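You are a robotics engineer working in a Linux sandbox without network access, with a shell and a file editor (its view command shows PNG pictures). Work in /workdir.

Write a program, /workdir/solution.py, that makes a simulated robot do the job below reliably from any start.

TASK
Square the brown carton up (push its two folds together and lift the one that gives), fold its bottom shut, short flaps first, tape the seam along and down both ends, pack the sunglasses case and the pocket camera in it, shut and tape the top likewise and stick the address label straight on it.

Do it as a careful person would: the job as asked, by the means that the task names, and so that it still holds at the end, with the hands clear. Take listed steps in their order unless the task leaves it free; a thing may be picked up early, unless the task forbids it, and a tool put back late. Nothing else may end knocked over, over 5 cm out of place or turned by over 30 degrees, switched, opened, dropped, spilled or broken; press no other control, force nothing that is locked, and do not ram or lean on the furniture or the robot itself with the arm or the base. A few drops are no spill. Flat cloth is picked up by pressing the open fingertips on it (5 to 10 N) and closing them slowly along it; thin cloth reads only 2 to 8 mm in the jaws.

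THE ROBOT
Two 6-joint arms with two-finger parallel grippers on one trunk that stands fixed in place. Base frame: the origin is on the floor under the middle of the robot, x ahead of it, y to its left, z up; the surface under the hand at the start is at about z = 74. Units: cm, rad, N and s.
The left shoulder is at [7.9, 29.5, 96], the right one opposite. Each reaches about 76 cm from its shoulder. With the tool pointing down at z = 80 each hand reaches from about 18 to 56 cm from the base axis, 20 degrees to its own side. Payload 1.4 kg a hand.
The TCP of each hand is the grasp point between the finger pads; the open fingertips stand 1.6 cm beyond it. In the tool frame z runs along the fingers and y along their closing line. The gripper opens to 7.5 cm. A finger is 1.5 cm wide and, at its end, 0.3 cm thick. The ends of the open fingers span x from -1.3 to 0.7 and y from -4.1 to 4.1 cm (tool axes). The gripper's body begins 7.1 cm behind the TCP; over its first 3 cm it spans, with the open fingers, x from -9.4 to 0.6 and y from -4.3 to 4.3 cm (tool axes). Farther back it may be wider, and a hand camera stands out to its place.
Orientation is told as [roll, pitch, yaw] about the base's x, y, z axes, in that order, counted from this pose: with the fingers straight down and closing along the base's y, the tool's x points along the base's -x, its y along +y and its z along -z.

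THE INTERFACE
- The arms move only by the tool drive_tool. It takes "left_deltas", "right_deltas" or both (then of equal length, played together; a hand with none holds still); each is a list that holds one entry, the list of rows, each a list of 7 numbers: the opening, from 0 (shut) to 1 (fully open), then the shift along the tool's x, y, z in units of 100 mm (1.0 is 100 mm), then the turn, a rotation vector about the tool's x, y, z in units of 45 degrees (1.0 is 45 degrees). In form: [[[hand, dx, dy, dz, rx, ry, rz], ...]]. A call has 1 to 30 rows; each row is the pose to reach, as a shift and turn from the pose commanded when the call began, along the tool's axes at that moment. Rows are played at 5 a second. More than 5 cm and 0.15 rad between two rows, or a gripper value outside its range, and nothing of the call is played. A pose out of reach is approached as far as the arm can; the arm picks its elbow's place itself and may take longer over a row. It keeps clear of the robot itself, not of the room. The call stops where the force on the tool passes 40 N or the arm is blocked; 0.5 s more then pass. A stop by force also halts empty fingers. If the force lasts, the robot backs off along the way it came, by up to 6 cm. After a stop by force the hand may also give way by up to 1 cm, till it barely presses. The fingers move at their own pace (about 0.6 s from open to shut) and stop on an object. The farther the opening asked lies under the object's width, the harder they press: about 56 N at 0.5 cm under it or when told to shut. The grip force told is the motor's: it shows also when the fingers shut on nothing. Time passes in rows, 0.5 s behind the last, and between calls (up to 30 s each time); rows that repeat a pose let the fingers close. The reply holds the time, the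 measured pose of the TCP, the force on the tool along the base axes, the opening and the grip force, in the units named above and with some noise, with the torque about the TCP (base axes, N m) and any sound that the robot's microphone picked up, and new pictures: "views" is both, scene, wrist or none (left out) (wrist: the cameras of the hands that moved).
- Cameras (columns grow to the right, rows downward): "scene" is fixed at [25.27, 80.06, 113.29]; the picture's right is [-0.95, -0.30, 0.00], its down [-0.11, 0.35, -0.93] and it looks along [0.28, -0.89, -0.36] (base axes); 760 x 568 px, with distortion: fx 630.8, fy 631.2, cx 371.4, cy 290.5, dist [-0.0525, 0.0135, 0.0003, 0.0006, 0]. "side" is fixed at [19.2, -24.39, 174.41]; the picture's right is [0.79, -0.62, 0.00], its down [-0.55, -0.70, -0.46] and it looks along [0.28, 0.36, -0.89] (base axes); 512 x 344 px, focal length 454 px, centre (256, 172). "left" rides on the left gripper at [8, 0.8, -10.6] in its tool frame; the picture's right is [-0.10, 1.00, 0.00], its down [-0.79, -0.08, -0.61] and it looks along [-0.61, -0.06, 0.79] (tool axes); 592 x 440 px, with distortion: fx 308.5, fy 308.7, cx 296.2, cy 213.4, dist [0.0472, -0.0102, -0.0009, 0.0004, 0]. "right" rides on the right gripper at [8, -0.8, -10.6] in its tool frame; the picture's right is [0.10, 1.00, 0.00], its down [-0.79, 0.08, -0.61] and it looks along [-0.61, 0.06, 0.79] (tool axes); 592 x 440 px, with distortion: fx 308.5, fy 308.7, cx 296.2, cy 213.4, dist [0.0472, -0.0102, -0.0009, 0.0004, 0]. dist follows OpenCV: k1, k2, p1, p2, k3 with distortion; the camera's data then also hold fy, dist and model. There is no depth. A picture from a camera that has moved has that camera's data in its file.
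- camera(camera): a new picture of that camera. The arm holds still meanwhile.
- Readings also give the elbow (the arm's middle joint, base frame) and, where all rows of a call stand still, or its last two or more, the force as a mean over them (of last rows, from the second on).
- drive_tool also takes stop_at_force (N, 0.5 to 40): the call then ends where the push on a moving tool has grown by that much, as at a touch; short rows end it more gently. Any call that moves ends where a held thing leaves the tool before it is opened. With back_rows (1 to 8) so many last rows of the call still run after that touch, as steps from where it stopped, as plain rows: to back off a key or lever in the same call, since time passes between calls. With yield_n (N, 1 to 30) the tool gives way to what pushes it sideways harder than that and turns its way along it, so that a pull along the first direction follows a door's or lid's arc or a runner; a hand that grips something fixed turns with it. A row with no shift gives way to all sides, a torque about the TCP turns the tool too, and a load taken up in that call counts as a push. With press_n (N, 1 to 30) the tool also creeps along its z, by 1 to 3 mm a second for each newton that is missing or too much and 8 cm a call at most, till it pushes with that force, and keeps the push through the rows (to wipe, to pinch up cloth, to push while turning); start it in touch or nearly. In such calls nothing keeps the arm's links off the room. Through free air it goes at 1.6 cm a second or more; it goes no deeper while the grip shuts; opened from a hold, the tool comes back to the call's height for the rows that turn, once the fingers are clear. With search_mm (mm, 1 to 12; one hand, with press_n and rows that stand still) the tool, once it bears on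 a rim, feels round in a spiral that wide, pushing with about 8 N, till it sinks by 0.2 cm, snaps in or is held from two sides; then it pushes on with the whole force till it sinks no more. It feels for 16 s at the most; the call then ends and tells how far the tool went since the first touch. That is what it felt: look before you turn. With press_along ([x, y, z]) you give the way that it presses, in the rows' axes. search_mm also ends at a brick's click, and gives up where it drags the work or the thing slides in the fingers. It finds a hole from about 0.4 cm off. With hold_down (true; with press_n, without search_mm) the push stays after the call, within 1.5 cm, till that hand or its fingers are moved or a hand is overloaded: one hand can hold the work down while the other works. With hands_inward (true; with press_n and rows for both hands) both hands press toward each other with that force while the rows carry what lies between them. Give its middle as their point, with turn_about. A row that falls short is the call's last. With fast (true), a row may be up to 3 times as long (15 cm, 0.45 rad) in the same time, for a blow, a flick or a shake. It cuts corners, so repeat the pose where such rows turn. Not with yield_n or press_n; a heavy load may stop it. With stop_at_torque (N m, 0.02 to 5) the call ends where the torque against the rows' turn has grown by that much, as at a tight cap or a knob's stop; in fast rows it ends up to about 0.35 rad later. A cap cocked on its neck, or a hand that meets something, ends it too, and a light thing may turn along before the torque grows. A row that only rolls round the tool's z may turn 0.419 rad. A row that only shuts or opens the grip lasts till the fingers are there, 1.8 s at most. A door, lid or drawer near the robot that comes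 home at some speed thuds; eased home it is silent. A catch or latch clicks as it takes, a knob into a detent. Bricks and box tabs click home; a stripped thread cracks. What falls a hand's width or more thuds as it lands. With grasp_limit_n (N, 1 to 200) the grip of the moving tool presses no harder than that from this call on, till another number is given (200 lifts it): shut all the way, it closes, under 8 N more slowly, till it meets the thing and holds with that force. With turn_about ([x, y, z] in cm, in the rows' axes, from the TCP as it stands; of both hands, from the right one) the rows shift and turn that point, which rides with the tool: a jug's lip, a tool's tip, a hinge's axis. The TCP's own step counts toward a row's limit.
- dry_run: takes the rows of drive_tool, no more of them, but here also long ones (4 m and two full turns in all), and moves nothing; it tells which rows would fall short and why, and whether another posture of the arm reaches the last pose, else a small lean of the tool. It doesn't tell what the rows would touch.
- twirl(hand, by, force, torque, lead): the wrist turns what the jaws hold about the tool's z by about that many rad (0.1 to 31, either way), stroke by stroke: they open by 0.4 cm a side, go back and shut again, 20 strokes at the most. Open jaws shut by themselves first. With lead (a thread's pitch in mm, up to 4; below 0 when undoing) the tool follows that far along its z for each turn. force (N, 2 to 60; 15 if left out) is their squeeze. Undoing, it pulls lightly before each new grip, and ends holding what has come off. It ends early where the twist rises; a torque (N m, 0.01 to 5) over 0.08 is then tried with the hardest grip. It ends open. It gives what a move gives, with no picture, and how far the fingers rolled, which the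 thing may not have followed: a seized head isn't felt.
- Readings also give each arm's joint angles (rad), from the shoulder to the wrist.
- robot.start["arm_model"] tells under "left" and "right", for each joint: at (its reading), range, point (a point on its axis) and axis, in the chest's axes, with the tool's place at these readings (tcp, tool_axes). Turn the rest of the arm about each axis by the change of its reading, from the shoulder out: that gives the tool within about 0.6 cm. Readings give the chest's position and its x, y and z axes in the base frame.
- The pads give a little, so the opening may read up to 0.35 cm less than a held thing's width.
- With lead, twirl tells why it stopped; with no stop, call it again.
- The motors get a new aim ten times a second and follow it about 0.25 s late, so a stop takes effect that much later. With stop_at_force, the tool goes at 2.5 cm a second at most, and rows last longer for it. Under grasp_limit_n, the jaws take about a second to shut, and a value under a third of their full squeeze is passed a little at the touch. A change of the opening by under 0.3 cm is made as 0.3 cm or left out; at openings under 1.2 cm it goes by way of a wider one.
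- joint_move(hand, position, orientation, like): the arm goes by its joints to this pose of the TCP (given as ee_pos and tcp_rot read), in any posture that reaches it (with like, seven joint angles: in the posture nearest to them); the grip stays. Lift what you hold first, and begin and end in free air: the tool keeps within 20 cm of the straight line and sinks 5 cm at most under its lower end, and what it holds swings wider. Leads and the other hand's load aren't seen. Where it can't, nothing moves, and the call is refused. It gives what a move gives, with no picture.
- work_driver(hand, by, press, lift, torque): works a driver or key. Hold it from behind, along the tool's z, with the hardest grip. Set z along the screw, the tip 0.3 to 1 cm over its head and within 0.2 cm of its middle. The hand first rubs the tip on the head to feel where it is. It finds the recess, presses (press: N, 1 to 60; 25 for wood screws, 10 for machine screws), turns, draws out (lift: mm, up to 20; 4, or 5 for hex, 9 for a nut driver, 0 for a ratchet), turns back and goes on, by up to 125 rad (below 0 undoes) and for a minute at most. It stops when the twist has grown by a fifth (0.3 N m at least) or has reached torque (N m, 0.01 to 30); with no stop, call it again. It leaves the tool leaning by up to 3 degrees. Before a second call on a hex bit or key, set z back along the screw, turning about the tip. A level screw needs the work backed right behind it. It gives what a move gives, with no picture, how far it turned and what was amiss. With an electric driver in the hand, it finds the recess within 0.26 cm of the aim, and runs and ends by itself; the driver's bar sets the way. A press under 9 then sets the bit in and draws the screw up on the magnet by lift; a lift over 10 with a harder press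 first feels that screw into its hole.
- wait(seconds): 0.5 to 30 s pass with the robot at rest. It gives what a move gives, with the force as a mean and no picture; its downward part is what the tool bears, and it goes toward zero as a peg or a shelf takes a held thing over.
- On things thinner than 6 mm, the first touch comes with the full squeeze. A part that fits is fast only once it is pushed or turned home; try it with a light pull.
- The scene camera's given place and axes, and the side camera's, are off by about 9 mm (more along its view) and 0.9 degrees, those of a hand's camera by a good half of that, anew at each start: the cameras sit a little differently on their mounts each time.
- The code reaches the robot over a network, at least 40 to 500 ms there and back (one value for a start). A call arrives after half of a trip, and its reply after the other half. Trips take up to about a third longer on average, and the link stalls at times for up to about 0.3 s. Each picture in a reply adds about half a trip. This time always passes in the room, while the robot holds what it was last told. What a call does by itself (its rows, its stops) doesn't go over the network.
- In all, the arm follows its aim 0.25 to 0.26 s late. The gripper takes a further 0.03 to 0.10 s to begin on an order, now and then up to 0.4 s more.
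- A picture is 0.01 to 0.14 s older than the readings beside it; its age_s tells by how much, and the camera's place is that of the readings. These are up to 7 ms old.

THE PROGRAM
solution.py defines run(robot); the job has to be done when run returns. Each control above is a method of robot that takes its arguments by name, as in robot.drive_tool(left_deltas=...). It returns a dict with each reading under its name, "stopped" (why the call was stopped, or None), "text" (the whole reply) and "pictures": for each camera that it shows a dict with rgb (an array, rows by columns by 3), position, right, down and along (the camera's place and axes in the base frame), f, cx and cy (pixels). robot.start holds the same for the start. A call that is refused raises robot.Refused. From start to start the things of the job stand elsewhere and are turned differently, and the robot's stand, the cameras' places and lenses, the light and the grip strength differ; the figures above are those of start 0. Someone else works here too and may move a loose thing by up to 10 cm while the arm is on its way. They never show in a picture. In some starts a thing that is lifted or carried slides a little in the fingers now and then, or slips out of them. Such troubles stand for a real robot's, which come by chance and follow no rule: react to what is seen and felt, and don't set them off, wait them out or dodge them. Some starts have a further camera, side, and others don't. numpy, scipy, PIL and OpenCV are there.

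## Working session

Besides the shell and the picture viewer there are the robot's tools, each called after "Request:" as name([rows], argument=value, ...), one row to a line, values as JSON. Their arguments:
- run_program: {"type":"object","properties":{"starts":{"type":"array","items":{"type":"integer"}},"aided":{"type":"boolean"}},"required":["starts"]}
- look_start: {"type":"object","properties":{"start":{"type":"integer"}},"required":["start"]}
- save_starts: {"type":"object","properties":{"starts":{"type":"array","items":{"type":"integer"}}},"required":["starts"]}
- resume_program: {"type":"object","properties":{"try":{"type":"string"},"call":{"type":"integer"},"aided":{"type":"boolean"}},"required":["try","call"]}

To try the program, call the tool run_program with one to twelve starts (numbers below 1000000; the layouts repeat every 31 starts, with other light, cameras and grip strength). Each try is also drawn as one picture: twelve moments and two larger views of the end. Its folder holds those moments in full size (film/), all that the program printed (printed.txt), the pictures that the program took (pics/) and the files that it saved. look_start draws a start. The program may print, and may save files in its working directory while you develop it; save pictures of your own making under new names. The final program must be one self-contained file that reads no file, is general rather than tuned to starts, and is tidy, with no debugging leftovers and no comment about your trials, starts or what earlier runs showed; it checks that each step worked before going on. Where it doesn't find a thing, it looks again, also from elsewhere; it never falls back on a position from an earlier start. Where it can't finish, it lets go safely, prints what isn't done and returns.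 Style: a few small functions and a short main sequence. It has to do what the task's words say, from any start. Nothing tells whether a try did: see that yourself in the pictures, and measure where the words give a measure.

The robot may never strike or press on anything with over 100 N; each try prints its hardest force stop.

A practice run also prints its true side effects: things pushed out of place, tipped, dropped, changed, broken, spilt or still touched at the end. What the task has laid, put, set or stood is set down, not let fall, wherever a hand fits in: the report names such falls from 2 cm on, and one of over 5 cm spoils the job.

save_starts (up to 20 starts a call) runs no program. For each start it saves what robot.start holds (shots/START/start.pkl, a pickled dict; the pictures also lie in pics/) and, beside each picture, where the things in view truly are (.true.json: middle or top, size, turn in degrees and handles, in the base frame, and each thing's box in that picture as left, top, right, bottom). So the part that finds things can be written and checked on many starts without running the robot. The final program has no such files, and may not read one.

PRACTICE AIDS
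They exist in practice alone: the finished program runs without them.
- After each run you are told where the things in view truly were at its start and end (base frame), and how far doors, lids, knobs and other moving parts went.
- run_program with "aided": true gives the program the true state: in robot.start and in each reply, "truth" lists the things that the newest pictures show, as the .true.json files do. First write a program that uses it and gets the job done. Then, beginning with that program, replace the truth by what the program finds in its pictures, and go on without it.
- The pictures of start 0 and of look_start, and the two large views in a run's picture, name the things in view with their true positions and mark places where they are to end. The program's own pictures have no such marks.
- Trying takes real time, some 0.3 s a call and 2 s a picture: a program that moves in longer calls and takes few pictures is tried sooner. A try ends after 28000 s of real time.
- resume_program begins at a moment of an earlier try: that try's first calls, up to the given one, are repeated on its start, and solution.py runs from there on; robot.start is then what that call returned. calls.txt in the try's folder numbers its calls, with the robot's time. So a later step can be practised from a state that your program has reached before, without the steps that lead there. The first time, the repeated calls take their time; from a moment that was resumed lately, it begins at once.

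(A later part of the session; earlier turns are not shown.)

```bash
cd /workdir && cat dev/mock dev/o dev/tr dev/sv dev/v.py dev/ed.py dev/g4.py; ls dev runs | head -120
```

```text
#!/usr/bin/env python3
# mock [layouts]: plays solution.py on an ideal robot; reports the worst reach margin and gaps per step
import sys,os,pickle,builtins,glob,json,inspect
import numpy as np
sys.path.insert(0,'/workdir/dev'); import col
os.makedirs('/workdir/tmp/dry',exist_ok=True); os.chdir('/workdir/tmp/dry')
M={}; exec(compile(open('/workdir/solution.py').read(),'sol','exec'),M); M['MOCK']=True; M['RESUME']=None; M['print']=lambda *a,**k: print(*a) if 'Traceback' in str(a[0]) or 'File' in str(a[0]) else None
Z=M['Z']; vec=M['vec']; Frame=M['Frame']
class Mock:
    def __init__(s,n):
        s.start=pickle.load(open(f'/workdir/shots/{n}/start.pkl','rb')); S=col.scene(n); T=S['T']
        if 'blue tape gun' not in T:
            p=S['c']+S['Q']@[0,10,0]; T['blue tape gun']={'name':'blue tape gun','centre':[S['c'][0]+3,p[1]+abs(S['Q'][1,0])*12+11,78.1],'yaw':0}
        s.n=n; s.start['truth']=list(T.values()); s.r={k:v for k,v in s.start.items() if k!='truth'}; s.worst={}; s.S=S; s.calls=0; s.pushed={}; s.rows=0
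        s.c={h:(np.array(s.r[h+'_ee_pos']),col.rpy2R(s.r[h+'_tcp_rot']),7.5) for h in col.HANDS}
    def low(s,kind,v,lim):
        if v<lim:
            st=[f for f in inspect.stack(0) if f.filename=='sol' and 'job' in f.frame.f_locals and f.function not in('call','approach','withdraw','step','run','experiment')]
            k=(st[0].function if st else '-',kind); 
            if v<s.worst.get(k,(99,))[0]: s.worst[k]=(round(float(v),1),st[0].lineno if st else 0)
    def drive_tool(s,**kw):
        s.calls+=1; job=inspect.stack(0)[2].frame.f_locals['self'].job; rig=job.rig
        rows={h:kw[h+'_deltas'][0] for h in col.HANDS if h+'_deltas' in kw}; c0=dict(s.c); n=len(next(iter(rows.values()))); s.rows+=n+3
        for i in range(n):
            for h,rr in rows.items():
                p0,R0,_=c0[h]; s.c[h]=(p0+R0@np.array(rr[i][1:4])*10,R0@M['matrix'](np.array(rr[i][4:])*np.pi/4),round(rr[i][0]*7.5))
            if i%2 and i<n-1: continue
            A={}
            for h,H in zip(col.HANDS,rig.hands):
                A[h],m=col.arm(h,*s.c[h])
                if h in rows:
                    s.low(h[0]+'.reach',M['arm_joints'](H.side,*s.c[h][:2])[1],3)
                    N=A[h][np.linalg.norm(A[h][:,:3]-s.c[h][0],axis=1)<26]; s.low(h[0]+'.deck',M['clearance'](N,[M['DECK']]),0.5)
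                    if not H.way.push.any() and not s.pushed.get(h):
                        B=A[h]
                        if h=='left' and np.linalg.norm(H.point)>10: B=np.vstack([B,col.put(col.GUN,s.c[h][0]+s.c[h][1]@H.point,s.c[h][1]@M['GUN_AXES'])]); A[h]=B
                        B=B[np.linalg.norm(B[:,:3]-s.c[h][0],axis=1)>(3+s.c[h][2]/3 if 'grasp_limit_n' not in kw else 9)]
                        if job.leaflet: s.low(h[0]+'.things',M['clearance'](B,job.blocks()),0)
                        N=B[np.linalg.norm(B[:,:3]-s.c[h][0],axis=1)<26]
                        s.low(h[0]+'.table',(B[:,2]-B[:,3]).min()-74,0.5)
                        s.low(h[0]+'.leaflet',M['clearance'](N,[(Frame(vec(max(62,s.S['c'][0]+17)+6.3,s.S['c'][1]-7,87),M['turn'](M['Y'],25)),vec(0.3,24,15))]),0.5)
            if len(rows)==2 or not any(H.way.push.any() for H in rig.hands) or 1:
                if not all(H.way.push.any() for H in rig.hands): s.low('arms',col.gap(A['left'],A['right']),1)
        for h,H in zip(col.HANDS,rig.hands):
            s.pushed[h]=H.way.push.any(); s.r[h+'_ee_pos']=list(H.way.p-H.way.R@H.point); s.r[h+'_tcp_rot']=list(col.R2rpy(H.way.R)); s.r[h+'_gripper_width']=H.way.grip
        s.r.update(stopped=None,text='',pictures={}); return dict(s.r)
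    def wait(s,**kw): return dict(s.r,stopped=None,text='')
    def camera(s,camera): return dict(stopped=None,text='',pictures={camera:None})
EDGES=[29.3, 24, 22, 24, 29.3, 26, 28, 30, 35, 28, 34.3, 29.3, 28.3, 30, 29.3, 24, 27, 29, 29.5, 22, 26, 29.8, 18, 30.5, 23, 23, 19.5, 26, 26, 18, 30]
def find(job,what,model,guess,hands,*a,**k):
    T=job.rig.T; lv=M['level']
    if job.leaflet is None: t=M['true_frame'](T,what); guess=lv(*t.p[:2],guess.p[2],t.yaw)
    if len(hands)==1:
        h,w=M['next_viewpoint'](job,hands,guess.p,[]); job.rig.travel({h:w,h.other:M['rest_way'](h.other,15)})
    job.rig.travel({h:M['rest_way'](h) for h in job.rig.hands})
    S=k.get('shapes',[()]); job.k=getattr(job,'k',0)+(len(S)>1)
    return guess,S[2 if job.k==1 and len(S)>1 else -1]
def know(job):
    S=job.rig.robot.S; job.carton=M['level'](*S['c'][:2],74,S['yaw']); job.rig.travel({h:M['above'](h,h.way,103) for h in job.rig.hands}); return job.rig.robot.n
M['Job'].find=find; M['get_to_know_arms']=know; M['table_edge']=EDGES.__getitem__; M['Job'].find_hanging_label=lambda job,hand,guess:guess
def note(job,tag,*a):
    if tag in os.environ.get('TAGS','').split(): print(job.rig.robot.n,tag,*[round(float(x),1) if isinstance(x,float) else x for x in a])
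M['TrueJob'].note=note
W={}
M["Rig"].T0=1
def one(n):
    m=Mock(n); M['run'](m); return n,m.worst,m.calls,m.rows
import multiprocessing as mp
for n,w,calls,rows in mp.Pool(os.cpu_count()).map(one,[int(a) for a in sys.argv[1:]] or range(31)):
    for k,v in w.items(): W.setdefault(k,[]).append((v[0],n,v[1]))
print('calls',calls,'seconds',rows/5)
for k,v in W.items(): v.sort(); print(*k,len(v),' '.join(f'{n}:{x}@{l}' for x,n,l in v[:5]))
#!/bin/bash
# o [width] [run prefix] [grep pattern]
n=${2:-$(ls /workdir/runs | tail -1 | cut -c1-3)}
for d in /workdir/runs/$n*; do echo "# $(basename $d)"; grep -E "${3:-.}" $d/out.txt | sed 's/ bbf=90//; s/ fbf=90//; s/ lbf=90//; s/ rbf=90//; s/ lw=90//' | cut -c1-${1:-220}; done
#!/usr/bin/env python3
# tr run n0 n1 : per-call readings and carton truth
import sys,glob,pickle,numpy as np
np.set_printoptions(precision=1,suppress=True)
run=sorted(glob.glob('/workdir/runs/'+sys.argv[1]+'*'))[-1]; f=open(run+'/replies.pkl','rb'); T={}
while True:
    try: n,r=pickle.load(f)
    except EOFError: break
    T.update({t['name']:t for t in r.get('truth') or []})
    if int(sys.argv[2])<=n<=int(sys.argv[3]) and 'left_ee_pos' in r:
        c=T.get('brown carton',{}); o=[''.join(w[0] for w in k.split()[2:])+f"={t['now']:.0f}" for k,t in sorted(T.items()) if 'now' in t and abs(t['now'])>.5 and k.split()[2:] not in (['back','wall'],['right','wall'])]
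        print(n,f"t{r['clock']:.0f}",*[f"{h[0].upper()}{np.array(r[h+'_ee_pos'])}F{np.array(r[h+'_contact_force']).round().astype(int)}w{r[h+'_gripper_width']:.1f}" for h in ('left','right')],c.get('centre'),c.get('yaw'),c.get('tilt'),*o,*[(T[k]['centre'],T[k]['yaw'],T[k].get('tilt')) for k in sys.argv[4:]],r.get('heard') or '',(r.get('stopped') or '')[:70])
#!/usr/bin/env python3
# sv scale run:n run:n ... -> tmp/m.png (views of seen_n.jpg, upper 340 rows)
import sys,glob,cv2,numpy as np
ims=[]
for a in sys.argv[2:]:
    r,n=a.split(':'); im=cv2.imread(sorted(glob.glob(f'/workdir/runs/{r}*'))[-1]+f'/seen_{int(n):03}.jpg'); ims+=[im[:340,k:k+592] for k in range(0,im.shape[1],592)]
c=3 if len(ims)!=4 and len(ims)<10 else 4 if len(ims)>4 else 2; ims+=[ims[0]*0]*(-len(ims)%c); s=float(sys.argv[1])
cv2.imwrite('/workdir/tmp/m.png',cv2.resize(np.vstack([np.hstack(ims[i:i+c]) for i in range(0,len(ims),c)]),None,fx=s,fy=s,interpolation=cv2.INTER_AREA))
import sys,glob,pickle,cv2,numpy as np
sys.path.insert(0,'/workdir/dev')
G={}; exec(compile(''.join(open(f).read() for f in sorted(glob.glob('/workdir/src/*.py')))+open('/workdir/dev/harness.py').read(),'src','exec'),G); G.pop('print'); globals().update(G)
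def finds(run):
    f=open(sorted(glob.glob(f'/workdir/runs/{run}*'))[-1]+'/views.pkl','rb')
    while True:
        try: n,what,frame,numbers,share,T,vs=pickle.load(f)
        except EOFError: return
        yield n,what,dec(frame),numbers,share,T,(lambda vs=vs:[mkview(d) for d in vs])
def mkview(d):
    cam=dec(d['camera']); I=Frame(ZERO,np.eye(3))
    hand=type('H',(),dict(mount=I,errors=None,grey=d['grey'],camera=staticmethod(lambda r,e:r)))
    return View(hand,dict(position=cam.p,right=cam.R[:,0],down=cam.R[:,1],along=cam.R[:,2],f=d['focal'][0],fy=d['focal'][1],cx=d['centre'][0],cy=d['centre'][1],rgb=cv2.imdecode(d['jpg'],1)))
import re
def sub(f, a, b):
    p='/workdir/'+f; s=open(p).read()
    assert s.count(a)==1, (f, s.count(a), a[:70])
    open(p,'w').write(s.replace(a,b))
def fn(f, name, new):
    """replace a top-level function or a method (by its indentation)"""
    p='/workdir/'+f; s=open(p).read()
    m=list(re.finditer(r'^((?:    )?)def '+name+r'\(.*\n(?:(?:\1    .*)?\n)*', s, re.M)); assert len(m)==1,(name,len(m)); m=m[0]
    tail=m[0][len(m[0].rstrip('\n')):]
    open(p,'w').write(s[:m.start()]+(new.strip('\n')+tail if new.strip() else '')+s[m.end():])
from v import *
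def stream(run,name):
    f=open(sorted(glob.glob(f'/workdir/runs/{run}*'))[-1]+'/'+name,'rb')
    while True:
        try: yield pickle.load(f)
        except EOFError: return
def show(run,ns):
    R=dict(stream(run,'replies.pkl'))
    for n,st in stream(run,'state.pkl'):
        if n not in ns or 'left_ee_pos' not in R[n]: continue
        st=dec(st); T=st['T']; h=st['hands'][0]; box=st['job']['carton']; c=T['brown carton']; r=R[n]
        tb=level(*c['centre'],box.yaw+wrap(c['yaw']+90-box.yaw,180)); tb=tb.moved(-7.175*np.sign(box.local(tb.p)[0]),0,5.05)
        g=T['blue tape gun']; fresh={t['name'] for t in r.get('truth') or []}
        p=h['tcp']+h['R']@h['point']; GR=h['R']@GUN_AXES; gc=p-GR@ROLLER; B=box.R.T@GR
        print(n,'roller',box.local(p),'gun',box.local(gc),'true',tb.local(vec(*g['centre'])) if 'blue tape gun' in fresh else '-','box',box.local(tb.p)[:2],round(tb.yaw-box.yaw),'slope',round(np.degrees(np.arctan2(-B[2,0],-B[1,0]))),'ax',np.degrees(B[1:,2]).round(),'tg',round(wrap(g['yaw']-tb.yaw+90)),g['tilt'],'F',vec(*r['left_contact_force'])@box.R,r.get('heard') or '')
if __name__=='__main__': show(sys.argv[1],eval(sys.argv[2]))
dev:
c1.py
c10.py
c2.py
c3.py
c4.py
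c5.py
c6.py
c7.py
c8.py
c9.py
col.py
dry
e1.py
e2.py
e3.py
e4.py
e5.py
e6.py
e7.py
e8.py
ed.py
f1.py
f2.py
f3.py
f4.py
f5.py
f6.py
f7.py
g1.py
g2.py
g3.py
g4.py
harness.py
kin.py
lib0.py
m.py
mk
mock
mont.py
o
oldharness.py
out.txt
p.py
reach.py
rp
sv
t1.py
t2.py
t3.py
t4.py
t5.py
t6.py
t7.py
tr
v.py
viz.py
x1.py
x10.py
x2.py
x3.py
x4.py
x5.py
x6.py
x7.py
x8.py
x9.py

runs:
003_start3
004_start3
005_start28
006_start18
007_start15
008_start15
009_start15
010_start15
011_start15
012_start15
013_start15
014_start15
015_start15
016_start15
017_start15
018_start15
019_start15
020_start15
021_start15
022_start15
023_start15
024_start15
025_start15
026_start15
027_start15
028_start15
029_start15
030_start15
031_start15
032_start15
033_start15
034_start15
035_start15
036_start15
037_start15
038_start15
039_start15
040_start15
041_start15
042_start15
043_start15
044_start15
045_start15
046_start15
047_start15
048_start15
049_start15
050_start15
051_start15
052_start15
053_start15
```

```bash
cd /workdir && cut -c1-210 runs/067_start4*/out.txt | sed -n '/== shift_gun/,/== turn_back/p'; grep '==' runs/067_start8*/out.txt | cut -c1-40 | tr '\n' ' '; echo;  grep '==' runs/067_start17*/out.txt | cut -c1-30 | tr '\n' ' '
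```

```text
[273] == shift_gun C[35.8,19.0,86.1]y-140t90 bbf=52 fbf=53 ftf=1 lbf=89 lw=87 rbf=90
[276] seen carton [39.2 13.3] -47 [-5. 87. 82. 51. 59.] q77 err[0.4 0.4]3
[279] seen tape gun [45.9 56.3] -56 q45 err[0.7 0.7]-1
[282] seen tape gun [45.9 56.3] -56 q51 err[0.8 0.6]-1
[287] gun gripped L[41. 60.2 75.8]e[0.1 0.1 -0.1]w2.18 C[35.8,19.0,86.1]y-140t90 bbf=52 fbf=53 ftf=1 lbf=89 lw=87 rbf=90
[294] flaps held L[44.3 28.9 98.7]e[-0.4 -0.2 -0.1]w2.18 R[33. 7.4 90.6]e[1.1 1.1 1.1] g[0.3 0.3 -0.3] C[35.8,19.0,86.1]y-139t90 bbf=90 fbf=90 ftf=2 lbf=90 lw=87 rbf=90
[299] -1 1.15 45 [0.1 -0.5 1.2] g[0.3 0. -0.2] C[35.7,19.0,86.1]y-139t90 RIP
[300] 1.67 1.16 43.33 [-0.3 0.7 1.1] g[0.3 -0.1 -0.2] C[35.7,19.0,86.1]y-139t90
[301] 4.33 1.16 41.67 [-0.2 3.9 1.1] g[0.3 -0.1 -0.2] C[35.7,19.0,86.1]y-139t90 RIP
[302] 7 1.16 40 [-0. 6.8 1. ] g[0.3 -0.1 -0.1] C[35.7,19.0,86.1]y-139t90 RIP
[303] 8 1.16 38 [-0. 8. 1.] g[0.3 -0.1 -0.1] C[35.7,19.0,86.1]y-139t90 RIP
[304] 9 1.16 38 [0. 9. 1.] g[0.3 -0.1 -0.2] C[35.7,19.0,86.1]y-139t90
[305] 10 1.16 38 [0. 10.1 1. ] g[0.3 -0. -0.2] C[35.7,19.0,86.1]y-139t90 RIP
[306] 11 1.16 38 [0.1 12.8 -0.6] g[0.3 -0. -0.2] C[35.7,19.0,86.1]y-139t90
[307] 13.06 -1.33 33 [0.2 12.7 -1.4] g[0.4 0. -0.2] C[35.7,19.0,86.1]y-139t90
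[308] 12.76 -1.63 30 [-0.1 11.8 -1.4] g[0.5 0.3 -0.3] C[35.7,19.0,86.1]y-139t90 RIP
[309] 11.83 -3.13 30 [0.1 11.8 -2.8] g[0.5 0.3 -0.3] C[35.7,19.0,86.1]y-139t90 RIP
[310] 11.81 -4.93 30 [0.1 11.8 -4.8] g[0.6 0.4 -0.3] C[35.7,19.0,86.1]y-139t90 RIP
[311] 11.78 -4.93 40 [-0. 11.7 -5.4] g[0.6 0.4 -0.4] C[35.7,19.0,86.1]y-139t90
[312] heard snap
[312] 11.78 -4.93 48 [-0. 11.8 -5.2] g[0.6 0.4 -0.4] C[35.7,19.0,86.1]y-139t90
[317] held beside L[49.8 23.1 94.9]e[-0.2 -0.1 0.6]w2.18 R[43.1 9.1 90.7]e[-0. 0. 0.9] g[0.4 0.1 -0.5] C[36.6,20.0,86.1]y-139t90 bbf=90 btf=-1 fbf=90 ftf=2 lbf=90 lw=87 rbf=90
[319] -11.5 -4.5 80 [0.1 -9.9 -4.6] g[0.2 0.1 -0.8] C[36.6,20.0,86.1]y-139t90
[320] -9.91 -4.5 80 [-0.1 -9.7 -4.6] g[0.2 0.1 -0.8] C[36.6,20.0,86.1]y-139t90
[321] -9.68 -2.5 80 [-0.4 -9.6 -3.4] g[0.1 0.1 -0.8] C[36.6,20.0,86.1]y-139t90
[322] -9.68 -0.8 80 [-0.1 -9.7 -1.1] g[0.1 0.1 -0.8] C[36.6,20.0,86.1]y-139t90
[323] -9.68 2 80 [0.3 -9.6 2.4] g[0.3 0.2 -0.7] C[36.6,20.0,86.1]y-139t90
[324] -7.48 2 77 [-0.2 -7.3 2.2] g[0.2 0.2 -0.7] C[36.6,20.0,86.1]y-139t90
[327] -7.48 1.15 75 [-0.2 -7.5 1.4] g[0.3 0.2 -0.5] C[36.6,20.0,86.1]y-139t90 RIP
[328] -4.58 1.43 68 [-0.2 -5.1 1.3] g[0.3 0.1 -0.4] C[36.6,20.0,86.1]y-139t90 RIP
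[329] -1.69 1.43 61 [-0.2 -2. 1.3] g[0.3 0. -0.3] C[36.6,20.0,86.1]y-139t90 RIP
[330] 1.21 1.43 54 [-0.2 1. 1.2] g[0.3 0.1 -0.3] C[36.6,20.0,86.1]y-139t90 RIP
[331] 4.1 1.43 47 [-0.1 4. 1.1] g[0.2 0. -0.2] C[36.6,20.0,86.1]y-139t90 RIP
[332] 7 1.43 40 [0.1 7.4 1.1] g[0.2 0. -0.2] C[36.6,20.0,86.1]y-139t90 RIP
[333] 8 1.43 38 [0.1 8.3 1.1] g[0.3 -0.1 -0.1] C[36.6,20.0,86.1]y-139t90
[334] 9 1.43 38 [0.1 9.2 1.1] g[0.4 -0. -0.2] C[36.6,20.0,86.1]y-139t90 RIP
[335] 10 1.43 38 [0.1 10.1 1. ] g[0.4 -0.1 -0.1] C[36.6,20.0,86.1]y-139t90
[336] 11 1.43 38 [0. 11. 1.1] g[0.3 -0. -0.2] C[36.6,20.0,86.1]y-139t90 RIP
[337] 12 1.43 38 [0. 12.1 1.1] g[0.3 -0. -0.2] C[36.6,20.0,86.1]y-139t90
[338] 13 1.43 38 [-0. 14.4 -1.5] g[0.4 0. -0.4] C[36.6,20.0,86.1]y-139t90
[339] 14.67 -1.27 33 [0.1 14.1 -1.3] g[0.4 -0. -0.3] C[36.6,20.0,86.1]y-139t90
[340] 14.37 -1.57 30 [-0.1 13.1 -1.1] g[0.5 0.3 -0.4] C[36.6,20.0,86.1]y-139t90
[341] 13.09 -3.07 30 [0.3 13. -3.2] g[0.5 0.4 -0.4] C[36.6,20.0,86.1]y-139t90 RIP
[342] 13 -4.87 30 [0.3 13. -4.6] g[0.5 0.3 -0.3] C[36.6,20.0,86.1]y-139t90 RIP
[343] 13.01 -4.87 40 [-0.1 13. -5.3] g[0.5 0.4 -0.4] C[36.6,19.9,86.1]y-139t90
[344] heard snap
[344] 13.01 -4.87 48 [-0.3 12.8 -5. ] g[0.6 0.5 -0.4] C[36.3,19.8,86.1]y-138t90
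[355] gun released L[40.9 60.1 81.6]e[0.3 0.2 1.1] C[36.4,19.7,86.1]y-138t90 bbf=90 btf=1 fbf=90 ftf=1 lbf=90 lw=87 rbf=90
[357] == tape_seam C[36.4,19.7,86.1]y-138t90 bbf=90 btf=1 fbf=90 ftf=1 lbf=90 lw=87 rbf=90
[360] seen carton [39.9 14.1] -46 [-5. 86. 84. 87. 92.] q81 err[0.4 0.4]3
[363] held 0.59 L[47.9 21.9 85.8]e[-0.6 -0.5 0.2] R[32.2 6.6 86.3]e[0.3 0.3 -0.3] C[36.2,19.5,86.3]y-138t90 bbf=90 btf=1 fbf=90 ftf=1 lbf=90 lw=87 rbf=90
[364] held 0.58 L[47.7 21.9 85.9]e[0. -0.2 0.2] R[32.2 6.6 86.3]e[-0.1 -0.1 -0.3] C[36.2,19.5,86.3]y-138t90 bbf=90 btf=1 fbf=90 ftf=1 lbf=90 lw=87 rbf=90
[365] carried L[46. 22.3 85.6]e[0.3 0.4 0.5] R[33.9 4.7 86.3]e[0.1 -0.2 -0.3] C[35.4,18.0,86.2]y-127t90 bbf=90 btf=1 fbf=90 ftf=1 lbf=90 lw=87 rbf=90
[366] carried L[44.1 22.8 85.6]e[0.5 0.3 0.4] R[36.2 3.3 86.3]e[-0.1 -0.3 -0.3] C[34.9,16.2,86.2]y-114t90 bbf=90 btf=1 fbf=90 ftf=1 lbf=90 lw=87 rbf=90
[367] carried L[42.5 22.9 85.8]e[0.2 0.3 0.3] R[38.4 2.2 86.3]e[-0.1 -0.4 -0.2] C[34.8,14.6,86.2]y-102t90 bbf=90 btf=1 fbf=90 ftf=1 lbf=90 lw=87 rbf=90
[368] carried L[40.7 22.7 86. ]e[0. 0.3 0.1] R[40.7 1.6 86.2]e[0. -0.5 -0.2] C[34.9,12.9,86.2]y-91t90 bbf=90 btf=1 fbf=90 ftf=1 lbf=90 lw=87 rbf=90
[371] == turn_back C[34.8,12.8,86.1]y-90t90 bbf=90 btf=1 fbf=90 ftf=1 lbf=90 lw=87 rbf=90
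[67] == survey C[53.0,26.6,74.2]y-109t0  [150] == square_up C[41.9,14.8,74.2]y-92 [160] == stand_up C[35.3,10.9,86.1]y-90t [210] == fold_short_flaps C[34.9,11.4,86 [222] == drag_to C[39.2,15.9,86.1]y-132t [275] == fold_long_flaps C[39.0,19.4,86. [291] == shift_gun C[39.0,19.4,86.1]y-14 [382] == tape_seam C[39.6,20.2,86.1]y-14 [396] == turn_back C[39.1,11.2,86.1]y-88 [415] == lay_on_side C[47.3,12.1,88.5]y- [425] == stand_up C[49.6,9.8,79.2]y-90t9 [441] == drag_to C[46.1,14.8,79.2]y-56t9 [491] == pack_both C[28.8,14.7,77.9]y-3t 
[70] == survey C[49.5,20.4,74. [132] == square_up C[34.5,9.2, [142] == stand_up C[29.5,7.9,8 [192] == fold_short_flaps C[29 [204] == drag_to C[33.1,8.6,86 [243] == fold_long_flaps C[34. [258] == shift_gun C[34.5,8.9, [342] == tape_seam C[31.5,2.7, [356] == turn_back C[33.0,9.4, [375] == lay_on_side C[44.6,10 [385] == stand_up C[43.9,7.3,7 [397] == drag_to C[42.4,11.1,7 [448] == pack_both C[42.6,11.6 [460] == drag_to C[43.5,7.9,79 [510] == fold_short_flaps C[43 [522] == drag_to C[44.0,-0.5,7 [574] == fold_long_flaps C[43. [662] == tape_seam C[44.3,0.6, [680] == shift_gun C[44.3,0.6, [735] == stick_label C[44.3,0. 
```

```bash
cd /workdir && dev/tr 067_start4 309 328 | cut -c1-200 | sed 's/ bbf.*rbf=90//'; echo; dev/tr 067_start17 292 312 | sed 's/ bbf.*rbf=90//' | cut -c1-200; echo; dev/tr 067_start17 612 632 | sed 's/ bbf.*rtf=..//' | cut -c1-200
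```

```text
309 t596 L[ 60.2  31.5 102.2]F[ 3  2 -3]w2.2 R[32.3  7.9 93. ]F[-4 -5 23]w5.6 [35.7, 19.0, 86.1] -139.0 90 rip 
310 t598 L[ 60.2  31.5 100.3]F[ 4  1 -2]w2.2 R[32.3  7.9 93. ]F[-5 -5 22]w5.6 [35.7, 19.0, 86.1] -139.0 90 rip 
311 t600 L[ 58.3  29.9 102.1]F[ 5  3 -5]w2.2 R[32.3  7.9 93. ]F[-3 -4 22]w5.6 [35.7, 19.0, 86.1] -139.0 90  
312 t601 L[ 56.7  28.3 104. ]F[ 5  4 -4]w2.2 R[32.3  7.9 93. ]F[-4 -6 22]w5.6 [35.7, 19.0, 86.1] -139.0 90 snap 
313 t604 L[ 59.2  30.6 112.1]F[-1  0 -6]w2.2 R[32.3  8.  93. ]F[-5 -5 22]w5.6 [35.7, 19.0, 86.1] -139.0 90  
314 t606 L[ 59.2  30.6 112.1]F[ 0  0 -5]w2.2 R[35.2 11.  97.5]F[-1  0 -1]w5.6 [36.6, 20.0, 86.1] -139.0 90  
315 t609 L[ 59.2  30.6 112.1]F[ 0  0 -4]w2.2 R[45.4 10.7 98. ]F[-1  0  0]w1.7 [36.6, 20.0, 86.1] -139.0 90  
316 t611 L[ 59.2  30.6 112.1]F[ 0 -1 -4]w2.2 R[43.3  8.6 93.3]F[ 0 -1  7]w0.0 [36.6, 20.0, 86.1] -139.0 90  
317 t614 L[ 59.2  30.6 112.1]F[ 0  0 -4]w2.2 R[43.3  8.4 92.9]F[ 0  0 14]w0.0 [36.6, 20.0, 86.1] -139.0 90  
318 t618 L[ 29.6   3.3 108.7]F[ 0  0 -4]w2.2 R[43.3  8.4 92.9]F[-1  0 14]w0.0 [36.6, 20.0, 86.1] -139.0 90  
319 t620 L[ 32.    5.8 108.1]F[-2 -1 -4]w2.2 R[43.3  8.4 92.9]F[ 1 -1 14]w0.0 [36.6, 20.0, 86.1] -139.0 90  
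320 t621 L[ 32.7   6.6 108. ]F[-4 -3 -5]w2.2 R[43.3  8.4 92.9]F[-1  0 14]w0.0 [36.6, 20.0, 86.1] -139.0 90  
321 t622 L[ 32.9   6.6 109.3]F[-2 -2 -5]w2.2 R[43.3  8.4 92.9]F[ 0 -1 14]w0.0 [36.6, 20.0, 86.1] -139.0 90  
322 t624 L[ 33.    6.4 111.5]F[-1 -1 -5]w2.2 R[43.3  8.4 92.9]F[ 0 -1 15]w0.0 [36.6, 20.0, 86.1] -139.0 90  
323 t625 L[ 33.    6.5 115. ]F[ 0  0 -5]w2.2 R[43.3  8.4 92.9]F[ 0  0 16]w0.0 [36.6, 20.0, 86.1] -139.0 90  
324 t627 L[ 35.1   9.  114.8]F[-1  0 -6]w2.2 R[43.3  8.4 92.9]F[ 0  0 15]w0.0 [36.6, 20.0, 86.1] -139.0 90  
327 t630 L[ 35.8   9.2 114. ]F[-2  0  2]w2.2 R[43.3  8.4 92.9]F[ 1  0 14]w0.0 [36.6, 20.0, 86.1] -139.0 90 rip 
328 t632 L[ 39.5  12.5 113.4]F[-1  0  3]w2.2 R[43.3  8.4 92.9]F[ 0  0 14]w0.0 [36.6, 20.0, 86.1] -139.0 90 rip 

292 t611 L[ 59.4  23.4 104. ]F[ 0  0 -4]w2.2 R[32.8 -2.  92.9]F[-6 -6 25]w5.5 [34.5, 8.9, 86.1] -133.0 90  
293 t612 L[ 59.2  23.  102.7]F[ 0  1 -4]w2.2 R[32.8 -2.  92.9]F[-6 -6 27]w5.5 [34.5, 8.9, 86.1] -133.0 90  
294 t614 L[ 58.8  22.9 101.9]F[ 4  3 -3]w2.2 R[32.8 -2.  92.9]F[-7 -6 27]w5.5 [34.5, 8.9, 86.1] -133.0 90 rip 
295 t616 L[ 58.8  22.9 100.1]F[ 4  3 -4]w2.2 R[32.8 -2.  92.9]F[-6 -6 26]w5.5 [34.5, 8.9, 86.1] -133.0 90 rip 
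296 t617 L[ 57.1  21.  101.8]F[ 4  3 -5]w2.2 R[32.8 -2.  92.9]F[-6 -7 26]w5.5 [34.5, 8.9, 86.1] -133.0 90  
297 t619 L[ 55.4  19.5 103.8]F[ 4  3 -4]w2.2 R[32.8 -2.  92.9]F[-5 -5 26]w5.5 [34.5, 8.9, 86.1] -133.0 90 snap 
298 t622 L[ 57.5  22.  112. ]F[ 0 -1 -5]w2.2 R[32.8 -2.  92.9]F[-6 -6 25]w5.5 [34.6, 9.0, 86.1] -133.0 90  
299 t624 L[ 57.6  22.  112. ]F[ 0  0 -4]w2.2 R[35.8  0.8 97.2]F[2 2 0]w5.6 [35.7, 10.0, 86.1] -133.0 90  
300 t627 L[ 57.6  22.  112. ]F[ 1  0 -5]w2.2 R[45.9  1.3 97.5]F[2 0 1]w1.2 [35.7, 10.0, 86.1] -133.0 90  
301 t630 L[ 57.6  22.  112. ]F[ 0  0 -5]w2.2 R[43.7 -0.7 93.2]F[-1 -2  7]w0.0 [35.6, 10.2, 86.1] -133.0 90  
302 t632 L[ 57.6  22.  112. ]F[ 0  0 -6]w2.2 R[43.7 -0.8 92.8]F[ 1 -1 16]w0.0 [35.6, 10.2, 86.1] -133.0 90  
303 t636 L[ 30.1  -7.  108.4]F[ 1  1 -2]w2.2 R[43.7 -0.8 92.8]F[ 0  0 16]w0.0 [35.6, 10.2, 86.1] -133.0 90  
304 t638 L[ 32.5  -4.  107.1]F[-2 -2 -4]w2.2 R[43.7 -0.8 92.8]F[ 0 -1 15]w0.0 [35.6, 10.2, 86.1] -133.0 90  
305 t640 L[ 33.3  -3.3 107.3]F[-3 -4 -5]w2.2 R[43.7 -0.8 92.8]F[ 0  0 14]w0.0 [35.6, 10.2, 86.1] -133.0 90  
306 t642 L[ 33.4  -3.3 109.3]F[-4 -2 -5]w2.2 R[43.7 -0.8 92.8]F[ 0  0 15]w0.0 [35.6, 10.2, 86.1] -133.0 90 rip 
307 t643 L[ 33.5  -3.4 111.4]F[-2 -2 -5]w2.2 R[43.7 -0.8 92.8]F[ 1  0 16]w0.0 [35.6, 10.2, 86.1] -133.0 90  
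308 t645 L[ 33.7  -3.4 114.7]F[-1  1 -4]w2.2 R[43.7 -0.8 92.8]F[ 0  0 16]w0.0 [35.6, 10.2, 86.1] -133.0 90  
309 t647 L[ 36.   -0.9 114.9]F[ 1 -1 -4]w2.2 R[43.7 -0.8 92.8]F[ 0  0 15]w0.0 [35.6, 10.2, 86.1] -133.0 90  
312 t651 L[ 36.1  -0.4 113.8]F[ 0 -1  4]w2.2 R[43.7 -0.8 92.8]F[ 0  0 15]w0.0 [35.6, 10.2, 86.1] -133.0 90 rip 

612 t1265 L[54.3 24.7 98.5]F[ 0  0 -2]w2.2 R[32.2 -2.2 86.1]F[-6 -7 28]w5.5 [44.3, 0.6, 79.2] -127.0 90  
613 t1267 L[56.  26.2 96.7]F[-1  0 -3]w2.2 R[32.2 -2.1 86.1]F[-7 -6 27]w5.5 [44.3, 0.6, 79.2] -127.0 90  
614 t1269 L[55.7 26.1 95.5]F[ 1  3 -3]w2.2 R[32.2 -2.2 86.1]F[-7 -7 29]w5.5 [44.3, 0.6, 79.2] -127.0 90  
615 t1270 L[55.6 25.8 94.6]F[ 4  3 -2]w2.2 R[32.2 -2.2 86.1]F[-6 -7 29]w5.5 [44.3, 0.6, 79.2] -127.0 90 rip 
616 t1272 L[55.5 25.8 92.8]F[ 2  2 -3]w2.2 R[32.2 -2.2 86.1]F[-8 -7 27]w5.5 [44.3, 0.6, 79.2] -127.0 90  
617 t1274 L[54.  23.9 94.7]F[ 3  3 -5]w2.2 R[32.2 -2.2 86.1]F[-7 -6 28]w5.5 [44.3, 0.6, 79.2] -127.0 90 rip, snap, rip 
618 t1276 L[ 54.6  24.7 105.5]F[ 1  0 -5]w2.2 R[32.2 -2.1 86.1]F[-7 -7 27]w5.5 [44.3, 0.6, 79.2] -127.0 90  
619 t1279 L[ 54.6  24.7 105.5]F[ 0  0 -4]w2.2 R[34.4  0.1 90.6]F[0 0 1]w5.6 [44.3, 0.6, 79.2] -127.0 90  
620 t1282 L[ 54.6  24.7 105.5]F[ 0 -1 -5]w2.2 R[44.2  1.7 90.6]F[2 0 0]w0.2 [44.3, 0.6, 79.2] -127.0 90  
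621 t1285 L[ 54.6  24.7 105.5]F[ 0  0 -5]w2.2 R[42.7 -0.3 86.2]F[ 0 -1  6]w0.0 [44.3, 0.6, 79.2] -127.0 90  
622 t1287 L[ 54.6  24.7 105.5]F[ 0  0 -5]w2.2 R[42.6 -0.3 85.9]F[-2  0 14]w0.0 [44.3, 0.6, 79.2] -127.0 90  
623 t1291 L[ 29.8  -7.9 101.5]F[ 0  1 -4]w2.2 R[42.6 -0.3 85.9]F[-2 -1 14]w0.0 [44.3, 0.6, 79.2] -127.0 90 snap 
624 t1293 L[ 31.6  -5.2 100.7]F[-2 -3 -5]w2.2 R[42.6 -0.3 85.9]F[ 0 -1 14]w0.0 [44.3, 0.6, 79.2] -127.0 90  
625 t1295 L[ 32.   -4.6 101.4]F[-1 -5 -5]w2.2 R[42.6 -0.3 85.9]F[ 0 -1 15]w0.0 [44.3, 0.6, 79.2] -127.0 90 rip 
626 t1296 L[ 31.9  -4.3 103.2]F[-2 -4 -4]w2.2 R[42.6 -0.3 85.9]F[-1  0 14]w0.0 [44.3, 0.6, 79.2] -127.0 90 rip 
627 t1298 L[ 31.9  -4.3 104.9]F[-2 -3 -5]w2.2 R[42.6 -0.3 85.9]F[ 0 -2 15]w0.0 [44.3, 0.6, 79.2] -127.0 90  
628 t1300 L[ 32.   -4.3 107.8]F[ 1  0 -5]w2.2 R[42.6 -0.3 85.9]F[ 0 -2 14]w0.0 [44.3, 0.6, 79.2] -127.0 90  
629 t1302 L[ 34.1  -2.  108.3]F[ 0 -2 -3]w2.2 R[42.6 -0.3 85.9]F[-1 -2 15]w0.0 [44.3, 0.6, 79.2] -127.0 90  
632 t1305 L[ 34.2  -1.1 106.8]F[ 0 -1  2]w2.2 R[42.6 -0.3 85.9]F[-1  0 14]w0.0 [44.3, 0.6, 79.2] -127.0 90 rip 
```

```bash
cd /workdir && for d in runs/*; do n=$(ls $d/pics 2>/dev/null | wc -l); [ $n -gt 0 ] && echo -n "$(basename $d):$n "; done; echo; ls runs/067_start4 | head -20; du -sh runs; df -h /workdir | tail -1
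```

```text
066_start14:130 066_start29:102 066_start4:126 067_start17:200 067_start4:184 067_start8:166 
calls.txt
film
film.png
out.txt
pics
printed.txt
replies.pkl
seen_062.jpg
seen_066.jpg
seen_070.jpg
seen_081.jpg
seen_097.jpg
seen_127.jpg
seen_140.jpg
seen_153.jpg
seen_156.jpg
seen_170.jpg
seen_194.jpg
seen_206.jpg
seen_257.jpg
531M	runs
/dev/vda        252G  2.1G   80G   3% /
```

```bash
cd /workdir && ls runs/067_start8/pics | grep png | tr '\n' ' '; echo; ls runs/067_start4/pics | grep png | tail -42 | tr '\n' ' '; sed -n '295,299p' runs/067_start4/calls.txt | cut -c1-150
```

```text
000_left.png 000_right.png 000_scene.png 000_side.png 004_left.png 005_right.png 009_left.png 013_left.png 016_left.png 020_left.png 024_left.png 027_left.png 031_left.png 034_left.png 038_left.png 042_right.png 045_right.png 049_right.png 052_right.png 056_right.png 060_right.png 063_right.png 067_right.png 070_right.png 074_left.png 079_right.png 083_left.png 084_right.png 097_left.png 098_right.png 112_left.png 113_right.png 125_left.png 126_right.png 146_left.png 147_right.png 179_left.png 180_right.png 194_left.png 195_right.png 208_left.png 209_right.png 222_left.png 223_right.png 248_left.png 249_right.png 261_left.png 262_right.png 318_left.png 334_left.png 335_right.png 338_left.png 343_left.png 346_left.png 362_right.png 363_scene.png 390_right.png 391_scene.png 429_left.png 430_right.png 444_left.png 445_right.png 461_left.png 462_right.png 474_left.png 475_right.png 478_right.png 491_left.png 492_right.png 495_right.png 505_right.png 518_left.png 519_right.png 522_right.png 531_right.png 543_left.png 544_right.png 547_right.png 550_right.png 553_right.png 556_right.png 559_right.png 562_left.png 
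325_left.png 341_right.png 342_scene.png 370_right.png 371_scene.png 405_left.png 406_right.png 420_left.png 421_right.png 437_left.png 438_right.png 450_left.png 451_right.png 463_left.png 464_right.png 467_right.png 478_right.png 490_left.png 491_right.png 494_right.png 505_right.png 516_left.png 517_right.png 529_left.png 530_right.png 542_left.png 543_right.png 556_left.png 557_right.png 581_left.png 582_right.png 593_left.png 594_right.png 597_right.png 656_left.png 657_right.png 660_right.png 663_left.png 666_right.png 669_right.png 672_left.png 675_left.png 295 578.0 s drive_tool
296 579.2 s drive_tool
297 579.5 s camera
298 579.9 s camera
299 581.9 s drive_tool
```

```bash
cd /workdir && python3 -c "
import cv2,numpy as np
a=[cv2.imread(f'runs/067_start{s}/pics/{n}.png') for s,n in ((8,'362_right'),(4,'341_right'))]
b=[cv2.resize(cv2.imread(f'runs/067_start{s}/pics/{n}.png'),(592,440)) for s,n in ((8,'363_scene'),(4,'371_scene'))]
cv2.imwrite('tmp/m.png',np.vstack([np.hstack(a),np.hstack(b)]))"
```

```text
(no output)
```

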